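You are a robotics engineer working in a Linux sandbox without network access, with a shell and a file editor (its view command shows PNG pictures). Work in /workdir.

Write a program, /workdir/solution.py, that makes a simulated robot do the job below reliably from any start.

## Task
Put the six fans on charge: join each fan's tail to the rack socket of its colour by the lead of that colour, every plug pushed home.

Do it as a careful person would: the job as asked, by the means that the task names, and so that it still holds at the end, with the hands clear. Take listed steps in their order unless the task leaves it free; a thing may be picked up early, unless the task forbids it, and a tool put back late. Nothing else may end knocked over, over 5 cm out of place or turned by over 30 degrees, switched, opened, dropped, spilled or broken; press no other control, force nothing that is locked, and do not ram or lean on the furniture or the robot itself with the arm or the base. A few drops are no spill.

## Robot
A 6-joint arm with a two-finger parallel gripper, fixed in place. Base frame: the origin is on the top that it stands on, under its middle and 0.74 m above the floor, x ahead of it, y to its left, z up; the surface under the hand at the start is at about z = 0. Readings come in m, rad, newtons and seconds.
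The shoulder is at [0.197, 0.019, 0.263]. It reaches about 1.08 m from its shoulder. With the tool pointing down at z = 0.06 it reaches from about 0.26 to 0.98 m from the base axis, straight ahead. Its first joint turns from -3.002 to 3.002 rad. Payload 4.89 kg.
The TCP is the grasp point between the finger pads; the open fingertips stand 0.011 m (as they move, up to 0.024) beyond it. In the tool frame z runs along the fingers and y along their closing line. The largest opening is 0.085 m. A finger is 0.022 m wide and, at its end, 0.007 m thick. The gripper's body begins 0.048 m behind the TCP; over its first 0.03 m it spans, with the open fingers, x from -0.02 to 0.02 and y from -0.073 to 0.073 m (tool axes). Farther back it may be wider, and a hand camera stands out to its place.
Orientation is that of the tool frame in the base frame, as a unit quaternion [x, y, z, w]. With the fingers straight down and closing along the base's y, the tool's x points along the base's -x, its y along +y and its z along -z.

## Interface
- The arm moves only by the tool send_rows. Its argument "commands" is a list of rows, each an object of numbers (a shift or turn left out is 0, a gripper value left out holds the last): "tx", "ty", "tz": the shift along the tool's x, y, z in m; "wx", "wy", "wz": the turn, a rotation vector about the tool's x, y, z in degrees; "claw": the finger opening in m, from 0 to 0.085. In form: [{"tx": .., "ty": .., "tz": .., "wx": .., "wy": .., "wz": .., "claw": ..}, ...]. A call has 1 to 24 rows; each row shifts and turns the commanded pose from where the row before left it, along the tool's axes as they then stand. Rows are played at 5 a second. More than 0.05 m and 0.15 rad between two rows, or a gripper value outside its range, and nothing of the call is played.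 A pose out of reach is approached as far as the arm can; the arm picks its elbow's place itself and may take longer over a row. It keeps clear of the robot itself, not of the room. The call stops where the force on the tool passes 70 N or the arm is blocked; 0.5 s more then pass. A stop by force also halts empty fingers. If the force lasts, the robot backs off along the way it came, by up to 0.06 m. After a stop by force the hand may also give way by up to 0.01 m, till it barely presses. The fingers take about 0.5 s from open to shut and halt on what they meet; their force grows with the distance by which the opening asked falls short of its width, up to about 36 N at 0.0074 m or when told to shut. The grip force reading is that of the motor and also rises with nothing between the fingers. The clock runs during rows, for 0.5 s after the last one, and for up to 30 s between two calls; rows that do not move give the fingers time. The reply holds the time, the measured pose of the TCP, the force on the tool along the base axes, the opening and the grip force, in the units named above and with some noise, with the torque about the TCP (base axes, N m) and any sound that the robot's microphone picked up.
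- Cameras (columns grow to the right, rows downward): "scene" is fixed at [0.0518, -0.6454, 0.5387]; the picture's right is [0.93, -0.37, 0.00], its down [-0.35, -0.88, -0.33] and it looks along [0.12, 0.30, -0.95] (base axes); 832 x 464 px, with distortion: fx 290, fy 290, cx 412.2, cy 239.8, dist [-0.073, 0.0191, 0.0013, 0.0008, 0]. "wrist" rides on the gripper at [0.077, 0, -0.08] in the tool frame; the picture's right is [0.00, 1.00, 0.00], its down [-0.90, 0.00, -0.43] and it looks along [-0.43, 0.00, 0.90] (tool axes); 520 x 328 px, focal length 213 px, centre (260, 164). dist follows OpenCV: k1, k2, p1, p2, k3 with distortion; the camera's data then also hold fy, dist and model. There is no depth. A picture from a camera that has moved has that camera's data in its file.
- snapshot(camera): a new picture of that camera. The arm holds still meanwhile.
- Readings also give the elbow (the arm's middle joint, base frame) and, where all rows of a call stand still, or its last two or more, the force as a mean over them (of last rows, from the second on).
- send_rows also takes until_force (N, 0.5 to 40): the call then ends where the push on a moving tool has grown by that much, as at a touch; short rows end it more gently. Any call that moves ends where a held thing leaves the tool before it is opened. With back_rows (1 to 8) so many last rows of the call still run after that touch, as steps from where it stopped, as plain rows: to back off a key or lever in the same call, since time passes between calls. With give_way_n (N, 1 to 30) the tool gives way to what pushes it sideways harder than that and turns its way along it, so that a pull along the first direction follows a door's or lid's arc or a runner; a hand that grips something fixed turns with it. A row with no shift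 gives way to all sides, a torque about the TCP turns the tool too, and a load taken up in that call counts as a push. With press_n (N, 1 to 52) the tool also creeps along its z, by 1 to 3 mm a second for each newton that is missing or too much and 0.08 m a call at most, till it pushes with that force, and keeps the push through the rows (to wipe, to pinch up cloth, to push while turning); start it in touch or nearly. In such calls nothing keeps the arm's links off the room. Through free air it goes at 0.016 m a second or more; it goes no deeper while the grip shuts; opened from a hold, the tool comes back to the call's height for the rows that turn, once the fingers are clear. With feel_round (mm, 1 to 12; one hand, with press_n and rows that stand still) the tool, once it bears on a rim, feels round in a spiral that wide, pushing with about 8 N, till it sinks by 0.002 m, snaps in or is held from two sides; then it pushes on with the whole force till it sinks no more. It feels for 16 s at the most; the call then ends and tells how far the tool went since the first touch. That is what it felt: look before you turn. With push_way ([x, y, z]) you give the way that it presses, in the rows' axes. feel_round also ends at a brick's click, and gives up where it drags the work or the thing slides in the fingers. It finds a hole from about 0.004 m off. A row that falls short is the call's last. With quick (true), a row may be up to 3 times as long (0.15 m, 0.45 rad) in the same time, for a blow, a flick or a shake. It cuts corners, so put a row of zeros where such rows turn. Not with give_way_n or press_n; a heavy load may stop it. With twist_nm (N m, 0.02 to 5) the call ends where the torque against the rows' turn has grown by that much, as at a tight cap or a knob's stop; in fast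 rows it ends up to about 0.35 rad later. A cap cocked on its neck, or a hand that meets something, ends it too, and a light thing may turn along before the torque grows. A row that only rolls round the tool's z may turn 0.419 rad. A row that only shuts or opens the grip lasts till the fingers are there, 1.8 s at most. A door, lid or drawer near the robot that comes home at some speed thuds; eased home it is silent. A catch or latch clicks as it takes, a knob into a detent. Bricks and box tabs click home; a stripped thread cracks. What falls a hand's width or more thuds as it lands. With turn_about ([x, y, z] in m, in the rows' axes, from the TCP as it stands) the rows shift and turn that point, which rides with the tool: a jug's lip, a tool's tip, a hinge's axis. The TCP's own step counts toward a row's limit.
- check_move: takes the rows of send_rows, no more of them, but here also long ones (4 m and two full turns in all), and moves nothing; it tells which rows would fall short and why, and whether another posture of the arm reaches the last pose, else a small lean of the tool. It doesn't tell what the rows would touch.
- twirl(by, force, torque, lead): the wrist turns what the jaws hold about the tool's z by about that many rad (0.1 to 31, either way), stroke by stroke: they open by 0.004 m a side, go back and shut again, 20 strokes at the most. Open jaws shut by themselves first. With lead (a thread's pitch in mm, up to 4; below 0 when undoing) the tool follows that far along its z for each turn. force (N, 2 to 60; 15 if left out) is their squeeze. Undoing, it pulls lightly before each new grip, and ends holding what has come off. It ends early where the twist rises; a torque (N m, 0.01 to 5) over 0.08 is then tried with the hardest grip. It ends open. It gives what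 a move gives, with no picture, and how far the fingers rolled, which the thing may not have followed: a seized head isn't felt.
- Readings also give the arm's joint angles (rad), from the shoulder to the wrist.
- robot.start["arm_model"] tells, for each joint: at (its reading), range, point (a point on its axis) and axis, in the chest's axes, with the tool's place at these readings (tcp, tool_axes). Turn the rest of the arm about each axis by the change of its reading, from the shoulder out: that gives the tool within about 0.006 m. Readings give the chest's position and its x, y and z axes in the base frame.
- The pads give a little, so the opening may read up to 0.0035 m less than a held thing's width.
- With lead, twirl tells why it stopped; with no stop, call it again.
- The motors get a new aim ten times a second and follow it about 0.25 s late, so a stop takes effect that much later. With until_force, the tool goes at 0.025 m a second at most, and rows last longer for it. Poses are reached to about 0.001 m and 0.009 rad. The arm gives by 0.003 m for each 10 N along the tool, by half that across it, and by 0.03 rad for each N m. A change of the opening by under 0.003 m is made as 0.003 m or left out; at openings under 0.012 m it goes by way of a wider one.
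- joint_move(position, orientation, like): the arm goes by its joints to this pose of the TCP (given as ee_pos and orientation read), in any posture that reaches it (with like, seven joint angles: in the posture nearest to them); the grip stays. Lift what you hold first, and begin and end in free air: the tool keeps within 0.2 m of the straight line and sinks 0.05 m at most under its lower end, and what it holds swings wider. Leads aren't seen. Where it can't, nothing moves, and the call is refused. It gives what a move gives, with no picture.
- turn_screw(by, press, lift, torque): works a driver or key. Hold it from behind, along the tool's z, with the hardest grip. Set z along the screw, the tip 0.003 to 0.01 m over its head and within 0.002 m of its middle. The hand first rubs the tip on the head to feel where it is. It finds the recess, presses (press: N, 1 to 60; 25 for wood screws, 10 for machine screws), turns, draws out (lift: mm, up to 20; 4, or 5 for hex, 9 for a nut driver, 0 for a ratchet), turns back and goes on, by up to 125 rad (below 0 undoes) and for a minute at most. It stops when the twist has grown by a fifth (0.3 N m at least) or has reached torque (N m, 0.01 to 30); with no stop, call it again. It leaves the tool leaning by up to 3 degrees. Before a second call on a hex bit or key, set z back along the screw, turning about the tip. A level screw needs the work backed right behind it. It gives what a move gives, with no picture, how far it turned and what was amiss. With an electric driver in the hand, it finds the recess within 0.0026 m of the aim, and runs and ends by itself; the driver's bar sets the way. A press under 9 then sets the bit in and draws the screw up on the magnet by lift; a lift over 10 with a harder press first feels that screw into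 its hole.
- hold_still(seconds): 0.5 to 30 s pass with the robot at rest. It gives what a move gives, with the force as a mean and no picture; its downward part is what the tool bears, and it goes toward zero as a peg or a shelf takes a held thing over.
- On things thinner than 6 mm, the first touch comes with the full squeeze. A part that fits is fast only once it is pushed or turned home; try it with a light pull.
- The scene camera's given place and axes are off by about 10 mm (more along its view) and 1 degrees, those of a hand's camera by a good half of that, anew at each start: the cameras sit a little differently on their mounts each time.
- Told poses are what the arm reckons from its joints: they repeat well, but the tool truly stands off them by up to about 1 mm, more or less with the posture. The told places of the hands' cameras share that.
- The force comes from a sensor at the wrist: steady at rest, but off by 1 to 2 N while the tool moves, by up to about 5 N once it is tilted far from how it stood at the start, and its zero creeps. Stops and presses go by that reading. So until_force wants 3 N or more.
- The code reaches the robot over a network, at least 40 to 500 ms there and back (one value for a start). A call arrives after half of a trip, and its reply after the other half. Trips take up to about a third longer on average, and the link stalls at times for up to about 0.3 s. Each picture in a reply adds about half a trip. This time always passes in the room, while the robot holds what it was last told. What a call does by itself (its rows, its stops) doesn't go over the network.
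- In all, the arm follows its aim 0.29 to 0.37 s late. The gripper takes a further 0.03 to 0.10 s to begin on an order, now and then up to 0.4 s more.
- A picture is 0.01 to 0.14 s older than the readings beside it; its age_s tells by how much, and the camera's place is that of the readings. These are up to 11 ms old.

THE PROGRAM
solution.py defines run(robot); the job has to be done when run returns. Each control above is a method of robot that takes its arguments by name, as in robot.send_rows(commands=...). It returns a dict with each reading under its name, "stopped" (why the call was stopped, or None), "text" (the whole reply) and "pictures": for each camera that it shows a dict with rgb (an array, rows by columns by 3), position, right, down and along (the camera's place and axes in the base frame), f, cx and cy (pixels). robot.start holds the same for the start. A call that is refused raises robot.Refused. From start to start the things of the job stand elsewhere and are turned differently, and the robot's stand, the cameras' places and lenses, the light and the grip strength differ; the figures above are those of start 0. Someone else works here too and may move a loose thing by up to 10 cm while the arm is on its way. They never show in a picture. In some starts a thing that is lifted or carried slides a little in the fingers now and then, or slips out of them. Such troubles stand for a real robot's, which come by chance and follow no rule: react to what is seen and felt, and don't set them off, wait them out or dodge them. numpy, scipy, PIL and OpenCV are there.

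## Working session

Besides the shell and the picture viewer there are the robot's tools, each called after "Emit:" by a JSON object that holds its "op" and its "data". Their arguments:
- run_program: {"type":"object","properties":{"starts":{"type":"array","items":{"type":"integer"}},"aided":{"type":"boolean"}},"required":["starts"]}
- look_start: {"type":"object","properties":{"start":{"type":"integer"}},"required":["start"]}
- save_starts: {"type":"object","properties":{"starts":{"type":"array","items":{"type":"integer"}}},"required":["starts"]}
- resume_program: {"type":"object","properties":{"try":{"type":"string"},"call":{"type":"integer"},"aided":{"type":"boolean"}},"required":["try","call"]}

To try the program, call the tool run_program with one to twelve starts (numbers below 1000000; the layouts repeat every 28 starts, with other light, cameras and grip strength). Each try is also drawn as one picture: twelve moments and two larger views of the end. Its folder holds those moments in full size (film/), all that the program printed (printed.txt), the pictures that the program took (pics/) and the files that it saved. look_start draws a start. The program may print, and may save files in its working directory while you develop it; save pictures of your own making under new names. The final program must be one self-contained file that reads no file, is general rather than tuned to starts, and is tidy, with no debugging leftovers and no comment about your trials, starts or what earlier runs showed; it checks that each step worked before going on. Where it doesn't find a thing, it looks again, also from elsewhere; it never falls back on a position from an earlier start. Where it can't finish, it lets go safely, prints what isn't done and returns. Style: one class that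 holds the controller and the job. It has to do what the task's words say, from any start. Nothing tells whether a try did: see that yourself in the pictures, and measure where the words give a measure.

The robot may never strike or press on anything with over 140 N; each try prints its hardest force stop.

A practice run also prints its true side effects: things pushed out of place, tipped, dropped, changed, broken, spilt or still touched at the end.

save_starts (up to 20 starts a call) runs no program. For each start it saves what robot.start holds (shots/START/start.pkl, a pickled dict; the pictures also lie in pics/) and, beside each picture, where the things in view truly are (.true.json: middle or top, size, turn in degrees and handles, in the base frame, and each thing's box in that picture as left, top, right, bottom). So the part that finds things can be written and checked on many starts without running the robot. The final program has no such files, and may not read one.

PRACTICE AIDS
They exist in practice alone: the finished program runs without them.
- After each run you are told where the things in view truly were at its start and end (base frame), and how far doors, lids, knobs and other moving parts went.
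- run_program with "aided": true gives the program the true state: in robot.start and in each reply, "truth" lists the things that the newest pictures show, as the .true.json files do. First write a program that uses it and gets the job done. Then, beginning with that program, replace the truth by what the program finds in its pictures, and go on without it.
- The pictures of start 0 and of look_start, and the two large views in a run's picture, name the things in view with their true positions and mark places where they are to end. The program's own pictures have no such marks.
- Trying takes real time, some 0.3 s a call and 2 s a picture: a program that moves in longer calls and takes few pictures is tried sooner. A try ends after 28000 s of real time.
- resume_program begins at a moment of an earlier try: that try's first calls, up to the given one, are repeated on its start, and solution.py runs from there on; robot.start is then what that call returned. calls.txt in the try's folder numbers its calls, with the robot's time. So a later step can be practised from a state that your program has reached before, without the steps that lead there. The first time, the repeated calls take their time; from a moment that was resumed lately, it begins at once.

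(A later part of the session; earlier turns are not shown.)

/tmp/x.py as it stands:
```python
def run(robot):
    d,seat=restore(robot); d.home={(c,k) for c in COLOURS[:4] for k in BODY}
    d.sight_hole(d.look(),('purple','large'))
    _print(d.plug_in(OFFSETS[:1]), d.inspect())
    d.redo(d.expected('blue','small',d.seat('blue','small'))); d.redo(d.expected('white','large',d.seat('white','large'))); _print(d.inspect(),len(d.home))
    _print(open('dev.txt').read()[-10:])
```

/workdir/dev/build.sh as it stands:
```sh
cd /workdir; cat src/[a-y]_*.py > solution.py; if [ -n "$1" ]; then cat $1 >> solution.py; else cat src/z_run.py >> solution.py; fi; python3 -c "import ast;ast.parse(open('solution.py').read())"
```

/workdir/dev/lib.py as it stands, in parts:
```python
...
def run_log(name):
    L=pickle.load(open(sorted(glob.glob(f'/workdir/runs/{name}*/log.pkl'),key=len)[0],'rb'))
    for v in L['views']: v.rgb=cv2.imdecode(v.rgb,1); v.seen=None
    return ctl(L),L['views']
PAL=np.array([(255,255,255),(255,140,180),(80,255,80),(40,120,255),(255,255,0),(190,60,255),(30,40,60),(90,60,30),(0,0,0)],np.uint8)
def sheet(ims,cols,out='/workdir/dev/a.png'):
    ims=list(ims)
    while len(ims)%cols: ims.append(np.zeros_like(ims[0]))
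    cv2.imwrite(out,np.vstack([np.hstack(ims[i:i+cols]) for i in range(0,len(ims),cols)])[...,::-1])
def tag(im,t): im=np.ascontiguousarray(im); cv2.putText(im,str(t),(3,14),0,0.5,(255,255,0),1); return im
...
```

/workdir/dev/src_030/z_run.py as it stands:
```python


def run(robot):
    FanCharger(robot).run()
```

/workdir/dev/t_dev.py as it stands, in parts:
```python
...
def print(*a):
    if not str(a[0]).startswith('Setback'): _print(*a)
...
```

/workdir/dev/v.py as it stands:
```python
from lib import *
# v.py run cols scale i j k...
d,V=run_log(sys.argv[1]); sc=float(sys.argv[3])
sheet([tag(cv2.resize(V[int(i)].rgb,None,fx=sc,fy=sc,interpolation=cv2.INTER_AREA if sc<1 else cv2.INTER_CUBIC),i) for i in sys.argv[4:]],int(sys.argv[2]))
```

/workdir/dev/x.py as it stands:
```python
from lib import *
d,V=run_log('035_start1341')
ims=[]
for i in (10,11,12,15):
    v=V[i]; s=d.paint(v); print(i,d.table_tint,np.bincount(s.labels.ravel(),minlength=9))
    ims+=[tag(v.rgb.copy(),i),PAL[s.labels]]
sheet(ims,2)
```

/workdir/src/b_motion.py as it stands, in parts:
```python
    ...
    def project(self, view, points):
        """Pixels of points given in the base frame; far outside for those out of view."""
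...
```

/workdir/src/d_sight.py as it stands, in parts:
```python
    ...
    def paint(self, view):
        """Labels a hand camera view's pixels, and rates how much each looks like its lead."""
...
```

```bash
cd /workdir/dev; time python3 bench.py x 035_start1341 035_start1341 | cut -c1-200; python3 x.py
```

```text
close
 white  n  44 missed  2 wrong  0 othercolour  2 phantom  8 med [0.8 1.  0.7] p98 [1.8 2.5 4. ] cost p50/98 [0.15 0.4 ] ['1341:111', '1341:111']
 pink   n  50 missed  0 wrong 14 othercolour 14 phantom  2 med [1.  0.7 0.9] p98 [ 6.9  2.4 11.1] cost p50/98 [0.23 0.45] ['1341:56', '1341:67', '1341:70', '1341:70', '1341:75']
 green  n  72 missed  0 wrong  0 othercolour  0 phantom  0 med [0.7 0.5 0.9] p98 [2.1 1.8 3. ] cost p50/98 [0.15 0.27] []
 blue   n  76 missed  0 wrong  0 othercolour  0 phantom  4 med [0.9 0.6 0.5] p98 [3.7 3.9 3.5] cost p50/98 [0.11 0.22] []
 yellow n  34 missed  0 wrong  0 othercolour  0 phantom  0 med [0.8 0.3 0.3] p98 [1.8 0.9 2.8] cost p50/98 [0.11 0.16] []
 purple n  28 missed  0 wrong  0 othercolour  0 phantom  0 med [0.8 0.6 0.3] p98 [1.3 0.9 1.7] cost p50/98 [0.08 0.1 ] []
survey
 white  n 112 missed  4 wrong 10 othercolour 20 phantom 22 med [0.7 0.9 1.5] p98 [1.6 1.6 3.3] cost p50/98 [0.32 0.43] ['1341:97', '1341:97', '1341:98', '1341:101', '1341:114']
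 pink   n 174 missed  0 wrong 54 othercolour 40 phantom  6 med [0.8 0.7 1.5] p98 [ 4.4  2.1 12.8] cost p50/98 [0.29 0.43] ['1341:49', '1341:49', '1341:52', '1341:52', '1341:60']
 green  n 218 missed  4 wrong  4 othercolour  0 phantom  0 med [0.7 0.4 0.8] p98 [1.8 3.3 4.2] cost p50/98 [0.31 0.46] ['1341:53', '1341:65', '1341:65', '1341:66', '1341:53']
 blue   n 232 missed  8 wrong 16 othercolour  0 phantom  4 med [0.9 0.8 1.4] p98 [3.7 2.9 5.4] cost p50/98 [0.24 0.4 ] ['1341:38', '1341:52', '1341:52', '1341:61', '1341:66']
 yellow n 282 missed  2 wrong  0 othercolour  0 phantom  0 med [0.7 0.6 1. ] p98 [3.9 3.1 8.8] cost p50/98 [0.2  0.51] ['1341:121', '1341:121']
 purple n  60 missed  2 wrong  0 othercolour  0 phantom 12 med [0.8 0.4 0.2] p98 [1.6 1.  1. ] cost p50/98 [0.14 0.16] ['1341:121', '1341:121']
10 (-0.34280157+0.23305607j) [   617    655    846    615   1122    691 101835   6772  57407]
11 (-0.3440361+0.23920345j) [  473   913   920   451   947   927 87198  3152 75579]
12 (-0.35430455+0.25214767j) [ 2178  1972  2762  1985     0     0 87602  1359 72702]
15 (-0.35344553+0.25207186j) [ 2353  2458  3018  1963    55  1474 85888  1288 72063]
real	4m51.798s
user	9m32.941s
sys	0m0.548s
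```

```bash
cd /workdir/dev; cat > x.py <<'E'
from lib import *
d,V=run_log('035_start1341')
ims=[]
for i in (10,11,12,15,56,67,49,52):
    v=V[i]; s=d.paint(v)
    ims+=[tag(v.rgb[:220].copy(),i),PAL[s.labels][:220]]
    for x in v.truth:
        if x['name'].endswith('plug') and x['name'].split()[1] in ('pink','purple'):
            p=np.round(d.project(v,np.array(x['centre'])+(0,0,0.004))).astype(int)
            if 2<p[0]<517 and 2<p[1]<220: print(i,x['name'],v.rgb[p[1]-1:p[1]+2,p[0]-1:p[0]+2].mean((0,1)).round(),s.tint[p[1],p[0]].round(2))
sheet([np.vstack(ims[i:i+2]) for i in range(0,len(ims),2)][2:],3)
E
python3 x.py
```

```text
10 large pink plug [254. 231. 254.] (0.49-0.09j)
10 small purple plug [204. 192. 255.] (0.4+0.19j)
11 small pink plug [238. 222. 255.] (0.41-0.01j)
11 large pink plug [238. 228. 255.] (0.38-0.07j)
12 small pink plug [235. 196. 244.] (0.53-0.04j)
12 large pink plug [236. 202. 248.] (0.51-0.05j)
15 small pink plug [236. 196. 244.] (0.54-0.04j)
15 large pink plug [238. 202. 249.] (0.51-0.05j)
56 large pink plug [251. 255. 255.] (0.34-0.25j)
56 small purple plug [157. 143. 250.] (0.44+0.44j)
67 small pink plug [218. 183. 227.] (0.54-0.04j)
67 large pink plug [192. 182. 216.] (0.41-0.09j)
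49 small pink plug [168. 163. 194.] (0.37-0.05j)
49 large pink plug [233. 254. 255.] (0.26-0.24j)
52 small pink plug [208. 202. 225.] (0.36-0.13j)
52 large pink plug [255. 253. 255.] (0.35-0.23j)
```

View /workdir/dev/a.png

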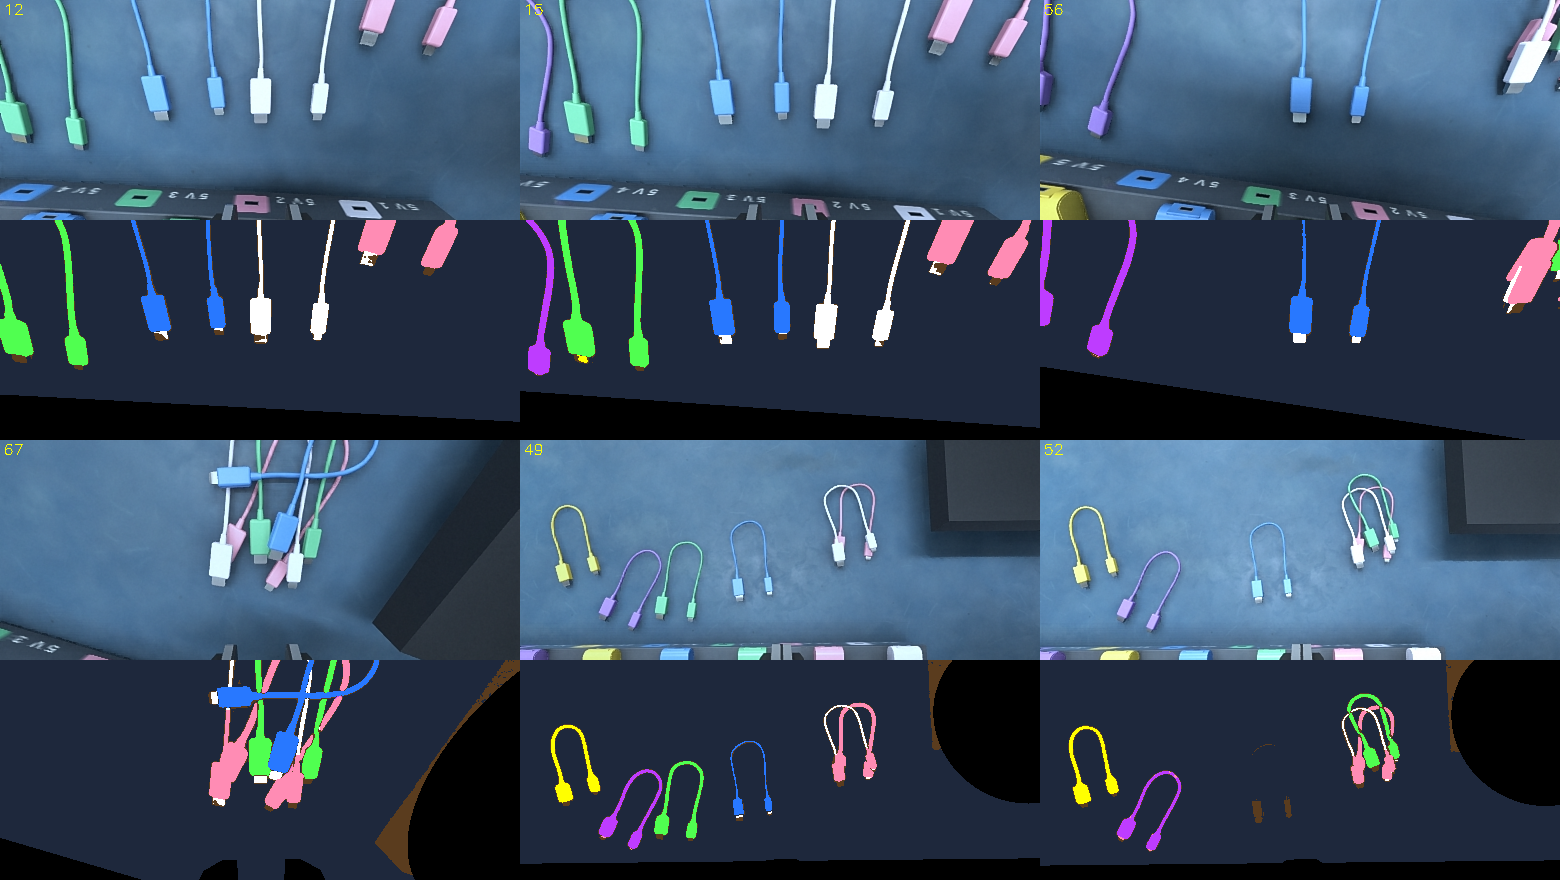

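```bash
cd /workdir; sed -n '/ 589 STEP/,$p' runs/035_start1330/dev.txt | grep -v "insp v\|impassable\|LAG" | cut -c1-150 | head -70; cd dev; python3 v.py 035_start1330 3 1 60 61 62 72 73 74
```

```text
 589 STEP v73 lay_aside small blue awk 1.00 covered  loose 4 home 8
 594  seen v74 [-162.3, 103.9, 6.5] 92 flat roll 17 cost 0.25 TRUE [-154.7, 93.6, 3.6] 52 90
 594  aside to [-240.0, 40.0, 4.0] 0
 606 SETBACK a finger came down on something
 622 STEP v76 connect large blue awk 3.40 covered  loose 4 home 8
 627 SETBACK the large blue plug is not where it was expected
 638 STEP v79 lay_aside small blue awk 1.70 covered  loose 4 home 8
 643  seen v80 [-162.5, 103.7, 6.7] 92 flat roll 15 cost 0.27 TRUE [-154.7, 93.6, 3.6] 52 90
 643  aside to [-180.0, 220.0, 4.0] 0
 655 SETBACK a finger came down on something
 677 STEP v84 connect large green awk 0.70 covered  loose 4 home 8
 682  seen v85 [-276.8, 82.3, 5.0] -12 flat roll -6 cost 0.10 TRUE [-277.0, 82.5, 4.6] -11 87
 687   SHORT [-281.7, 83.4, 39.3] [-281.5, 83.2, 114.6] [-281.3, 83.1, 114.6] None [-1.895, 0.377, 0.0, 2.07, 2.447, 1.571, -1.712]
 687 SETBACK the hand did not get to the plug
 702 STEP v89 untangle small blue awk 2.40 covered  loose 4 home 8
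 702  aside to [-170.0, -30.0, 4.0] 0
 713  grip z 24.5 gap 0.0016 38.5
 739 STEP v91 connect large blue awk 0.00 covered  loose 4 home 8
 749  seen v92 [-178.9, -29.6, 9.0] 172 edge roll 87 cost 0.14 TRUE [-178.6, -28.9, 8.6] -164 90
 756  grip z 24.2 gap 0.0088 38.5
 785  seen v94 [-49.5, -56.8, 9.3] 16 edge roll 86 cost 0.25 TRUE [-50.3, -57.0, 10.6] 107 82
 790 SETBACK a finger came down on something
 799 STEP v96 connect large green awk 1.40 covered {'blue'} loose 4 home 8
 804  seen v97 [-276.8, 82.2, 4.5] -12 flat roll 0 cost 0.10 TRUE [-277.0, 82.5, 4.6] -11 87
 812  grip z 24.3 gap 0.018 38.9
 817   SHORT [-145.9, 91.5, 300.0] [-282.1, 83.2, 94.7] [-282.1, 83.2, 94.6] None [-1.895, 0.419, 0.0, 2.079, 2.498, 1.574, -1.709]
 817 SETBACK the hand was held up on its way
 830 STEP v100 connect large green awk 2.10 covered  loose 4 home 8
 835  seen v101 [-276.2, 80.7, 5.1] -8 flat roll 4 cost 0.10 TRUE [-276.0, 80.5, 4.6] -8 87
 842  grip z 24.3 gap 0.018 39.1
 857  ends v103 [0.  0.2] TRUE [-58.5, 55.3, 26.6] 0 87
 862    push [-19.8, 54.6, 46.6] F [-0.9, -0.9, 0.6] gap 0.018 stopped in row 16 snap
 864    push [-19.9, 54.7, 46.5] F [-1.1, -0.5, 0.1] gap 0.018 stopped in row 6: 
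 867 STEP v103 connect small green awk 0.00 covered  loose 4 home 9
 869  seen v104 [-77.3, 110.2, 4.4] 0 flat roll 10 cost 0.13 TRUE [-79.2, 110.8, 10.6] 12 70
 876  grip z 24.7 gap 0.0152 39.4
 876 SETBACK the fingers did not shut on the small green plug
 885 STEP v106 connect small green awk 0.70 covered {'blue'} loose 3 home 9
 889  seen v107 [-76.6, 110.0, 4.3] 2 flat roll 10 cost 0.12 TRUE [-78.2, 110.8, 10.6] 13 70
 896  grip z 24.6 gap 0.0152 38.8
 896 SETBACK the fingers did not shut on the small green plug
 914 STEP v112 connect small green awk 1.40 covered  loose 3 home 9
 918  seen v113 [-76.3, 110.3, 4.2] 2 flat roll 11 cost 0.13 TRUE [-78.2, 110.8, 10.6] 13 70
 925  grip z 24.5 gap 0.0152 38.6
 936  seen v115 [-72.4, 107.4, 3.9] 1 flat roll 13 cost 0.12 TRUE [-74.3, 107.7, 10.6] 11 70
 943  grip z 24.7 gap 0.0152 38.5
 943 SETBACK the fingers did not shut on the small green plug
 951 STEP v117 connect small green awk 2.10 covered {'blue'} loose 3 home 9
 955  seen v118 [-72.4, 107.2, 4.0] 1 flat roll 12 cost 0.11 TRUE [-74.3, 107.7, 10.6] 11 70
 962  grip z 24.5 gap 0.0152 38.8
 973  seen v120 [-72.0, 107.9, 4.3] 1 flat roll -26 cost 0.09 TRUE [-74.3, 108.7, 10.6] 11 69
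 980  grip z 24.6 gap 0.0152 38.7
 980 SETBACK the fingers did not shut on the small green plug
 989 STEP v122 connect small green awk 2.80 covered {'blue'} loose 3 home 9
 993  seen v123 [-72.2, 107.7, 4.5] 1 flat roll -25 cost 0.10 TRUE [-74.3, 107.7, 10.6] 11 70
1000  grip z 24.4 gap 0.0152 38.8
1012  seen v125 [-71.8, 108.0, 3.8] 1 flat roll 13 cost 0.12 TRUE [-73.3, 108.6, 10.6] 10 69
1018  grip z 24.7 gap 0.0152 38.5
1018 SETBACK the fingers did not shut on the small green plug
1028 STEP v127 connect small green awk 3.50 covered {'blue'} loose 3 home 9
1033  seen v128 [-71.7, 107.8, 3.8] 1 flat roll 13 cost 0.12 TRUE [-73.3, 107.6, 10.6] 11 69
1040  grip z 24.6 gap 0.0148 38.9
1051  seen v130 [-71.7, 108.5, 4.2] 0 flat roll -26 cost 0.10 TRUE [-73.3, 108.6, 10.6] 10 69
1059  grip z 24.4 gap 0.0148 38.7
1059 SETBACK the fingers did not shut on the small green plug
1067 STEP v132 connect large blue awk 2.70 covered  loose 3 home 9
1071  seen v133 [-49.7, -57.0, 9.3] 16 edge roll 85 cost 0.19 TRUE [-50.3, -57.0, 10.6] 107 82
1076 SETBACK a finger came down on something
1093 STEP v138 redo large green awk 13.10 covered {'blue'} loose 3 home 9
1093  PULL green large
```

View /workdir/dev/a.png

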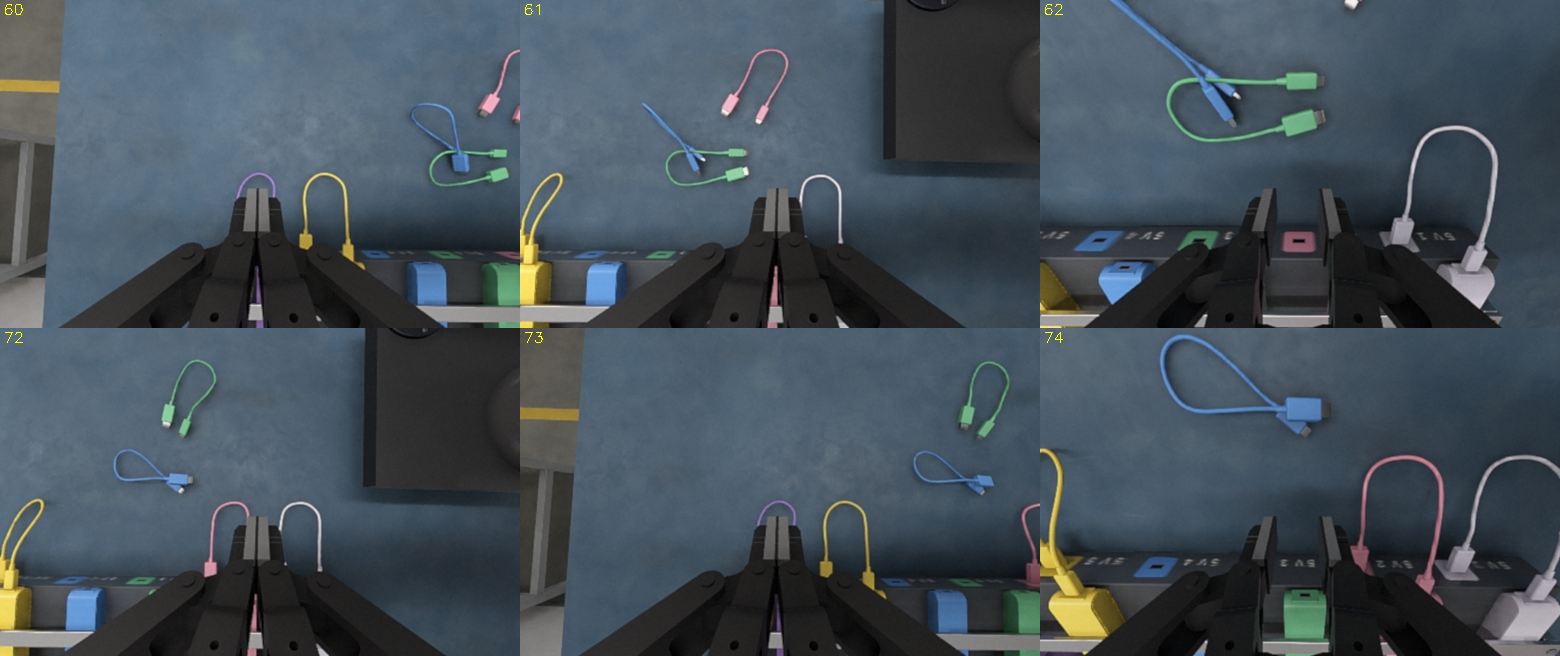

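```bash
cd /workdir; sed -n '/^1093 STEP/,$p' runs/035_start1330/dev.txt | grep -v "insp v\|impassable\|LAG\|  push" | cut -c1-150 | head -50; cd dev; python3 v.py 035_start1330 3 1 92 94 104 107 133 138
```

```text
1093 STEP v138 redo large green awk 13.10 covered {'blue'} loose 3 home 9
1093  PULL green large
1098  grip z 44.2 gap 0.018 38.5
1102   heard pop [1.3, -0.8, -0.2] [-44.5, 54.9, 44.1]
1116  ends v140 [0.3 0.7] TRUE [-59.5, 55.3, 26.6] 1 89
1127 STEP v140 connect small green awk 0.00 covered {'blue'} loose 3 home 9
1128  seen v141 [-78.0, 106.5, 4.6] -2 flat roll -34 cost 0.10 TRUE [-79.3, 106.8, 10.6] 10 70
1135  grip z 24.5 gap 0.0152 38.6
1135 SETBACK the fingers did not shut on the small green plug
1144 STEP v143 connect small green awk 0.70 covered  loose 3 home 9
1148  seen v144 [-76.9, 106.1, 4.7] 0 flat roll -36 cost 0.10 TRUE [-79.3, 105.8, 10.6] 11 70
1155  grip z 24.8 gap 0.0152 39.3
1155 SETBACK the fingers did not shut on the small green plug
1171 STEP v149 connect small green awk 1.40 covered {'blue'} loose 3 home 9
1175  seen v150 [-77.1, 105.7, 4.1] 0 flat roll 10 cost 0.12 TRUE [-78.3, 105.8, 10.6] 11 70
1182  grip z 24.5 gap 0.0152 38.9
1193  seen v152 [-71.5, 108.0, 3.8] 1 flat roll 14 cost 0.12 TRUE [-73.3, 108.6, 10.6] 11 69
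1200  grip z 24.5 gap 0.0152 38.6
1200 SETBACK the fingers did not shut on the small green plug
1209 STEP v154 connect small green awk 2.10 covered {'blue'} loose 3 home 9
1214  seen v155 [-71.7, 107.5, 4.1] 1 flat roll 11 cost 0.12 TRUE [-73.3, 107.6, 10.6] 11 69
1221  grip z 24.7 gap 0.0152 38.8
1232  seen v157 [-71.0, 108.0, 3.8] 1 flat roll 15 cost 0.12 TRUE [-73.3, 108.6, 10.6] 10 69
1239  grip z 24.5 gap 0.0148 38.8
1239 SETBACK the fingers did not shut on the small green plug
1247 STEP v159 connect small green awk 2.80 covered  loose 3 home 9
1252  seen v160 [-71.0, 108.4, 4.4] 1 flat roll -25 cost 0.10 TRUE [-73.3, 108.6, 10.6] 11 69
1259  grip z 24.5 gap 0.0148 38.7
1270  seen v162 [-71.2, 107.5, 3.8] 1 flat roll 15 cost 0.13 TRUE [-73.3, 107.6, 10.6] 10 68
1277  grip z 24.6 gap 0.0148 38.8
1277 SETBACK the fingers did not shut on the small green plug
1285 STEP v164 connect small green awk 3.50 covered {'blue'} loose 3 home 9
1290  seen v165 [-71.1, 107.8, 4.5] 1 flat roll -24 cost 0.10 TRUE [-72.3, 107.6, 10.6] 10 68
1297  grip z 24.6 gap 0.0148 38.7
1308  seen v167 [-71.3, 109.0, 4.3] 2 flat roll -24 cost 0.10 TRUE [-73.3, 108.6, 10.6] 10 68
1315  grip z 24.5 gap 0.0148 38.8
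1315 SETBACK the fingers did not shut on the small green plug
1324 STEP v169 connect small green awk 4.20 covered  loose 3 home 9
1329  seen v170 [-71.7, 109.4, 4.1] 2 flat roll -21 cost 0.09 TRUE [-73.2, 109.6, 10.6] 10 68
1336  grip z 24.5 gap 0.0148 38.4
1347  seen v172 [-71.1, 108.9, 3.9] 2 flat roll 13 cost 0.12 TRUE [-73.2, 109.6, 10.6] 10 68
1355  grip z 24.8 gap 0.0148 39.5
1355 SETBACK the fingers did not shut on the small green plug
1363 STEP v174 connect large blue awk 3.40 covered  loose 3 home 9
1367  seen v175 [-49.4, -57.3, 9.3] 16 edge roll 85 cost 0.18 TRUE [-50.3, -57.0, 10.6] 107 82
1372 SETBACK a finger came down on something
1380 STEP v177 redo large green awk 13.80 covered {'blue'} loose 3 home 9
1380  PULL green large
1386  grip z 44.6 gap 0.018 39.5
1390   heard pop [1.1, -0.4, -0.4] [-44.4, 54.0, 45.0]
```

View /workdir/dev/a.png

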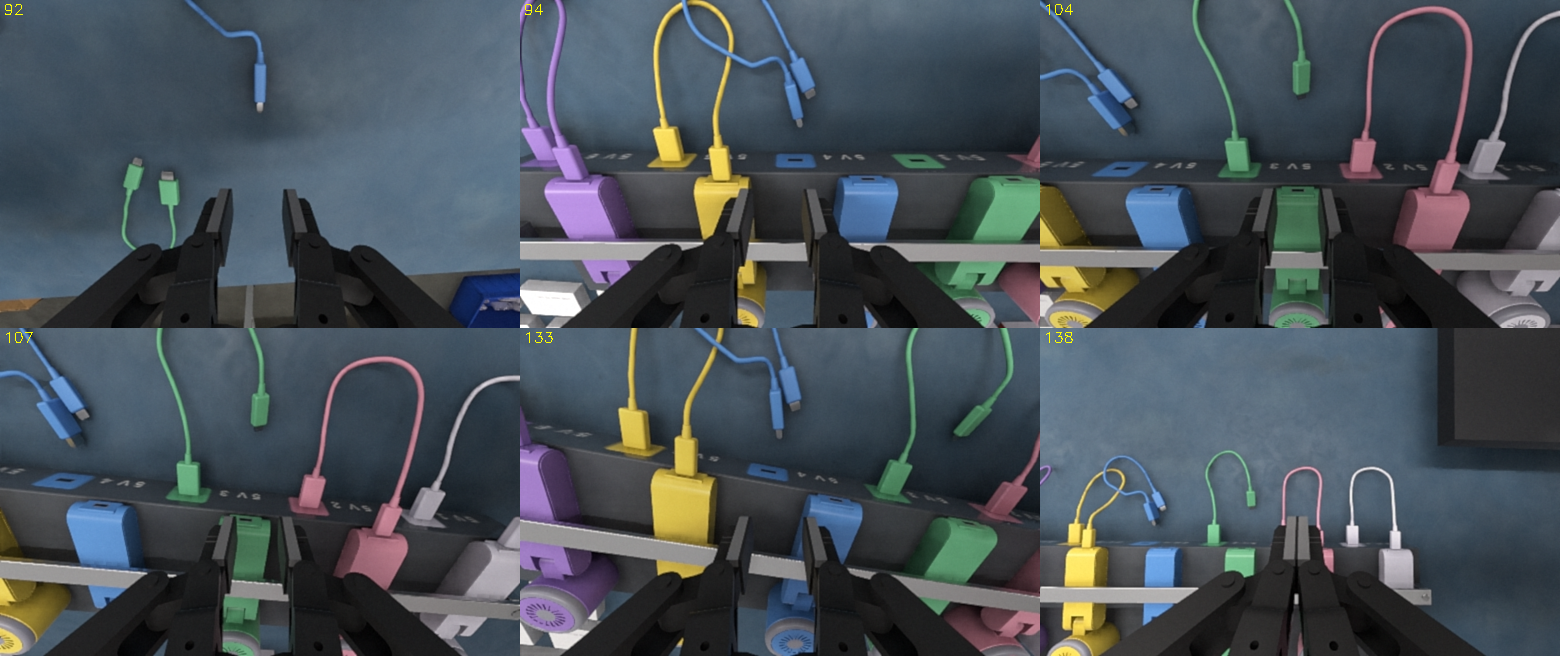

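```bash
cd /workdir; bash dev/build.sh dev/t_dev.py; cat dev/t_res.py; cat dev/s.py
```

```text
def restore(robot):
    d=make(robot)
    d.origin=np.array([0.501013645,-0.308618253,0.000456219]); d.yaw=4.728135778; d.mount=np.array([3.6,-3.7,3.4,10.4,2.1,4.2])*1e-3
    seat=d.seat('purple','large'); p,a=d.measured()
    d.held=SimpleNamespace(colour='purple',kind='large',gap=robot.start['finger_gap'],square=True,ends=None,place=(d.to_base(seat-(0.045,0,0))-p)@a*(1,0,1))
    d.ways={c:SimpleNamespace(folded=False,back=0.0) for c in COLOURS}
    return d,seat
def show(d,tag):
    r=d.reading; p,a=d.measured(); R=turn(UP*d.yaw)
    tw=Rotation.from_matrix(R.T@a@tool_axes(0.0).T).as_rotvec()
    _print(tag,'aim',mm(d.to_rack(d.aim)),'at',mm(d.to_rack(p)),'rot',np.degrees(tw).round(1),'F',np.round(np.array(r['contact_force'])@R,1),'T',np.round(np.array(r['ft_torque'])@R,2),r['finger_gap'],r.get('heard') or '',str(r['stopped'] or '')[:18])
# summary of the anomalies in runs whose names start with the argument
import sys,glob,re
for pat in sys.argv[1:]:
  for d in sorted(glob.glob(f'/workdir/runs/{pat}*')):
    try: L=open(d+'/dev.txt').read().splitlines()
    except Exception: print(d,'no trace'); continue
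    print('==',d.split('/')[-1],open(d+'/printed.txt').read().strip().splitlines()[-1],'| aside',sum('lay_aside' in l for l in L),'folds',sum(' fold ' in l for l in L),'impass',sum('impassable' in l for l in L),'lag',sum('LAG' in l for l in L))
    step=""; shown=None; ins=[]; n=0
    for l in L:
        odd=False
        if 'STEP' in l: step=l; odd='redo' in l or 'untangle' in l or float(re.search(r'awk (\S+)',l).group(1))>0.5
        elif ' ends ' in l:
            m=re.search(r'ends v\d+ \[\s*(\S+)\s+(\S+)\s*\]',l)
            odd=not m or abs(float(m[1])+float(m[2]))>2.4 or abs(float(m[1])-float(m[2]))>3.2
        elif ' seen ' in l:
            m=re.search(r'\[(\S+), (\S+), \S+\] (\S+) (\w+).*cost (\S+)( TRUE \[(\S+), (\S+), \S+\] (\S+) (\S+))?',l)
            odd=m[4]=='edge' or float(m[5])>0.3
            if m[6]: odd|=abs(float(m[1])-float(m[7]))>2.5 or abs(float(m[2])-float(m[8]))>2.5 or abs(float(m[3])-float(m[9]))>6 or abs(float(m[10])-90)>7
        elif ' insp ' in l:
            m=re.search(r'\(\[(\S+),',l); ins.append(float(m[1]) if m else -99)
        else: odd=any(k in l for k in ('DROP','SETBACK','BLOCKED','SHORT','PRESS','pressed','JIGGLE','jiggled','PULL','HOLE','DOUBT','heard','Error','File'))
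        if odd:
            if step!=shown and l!=step and n<26: print(step[:60])
            shown=step; n+=1; n<=26 and print(l[:170])
    print('   insp',ins)
```

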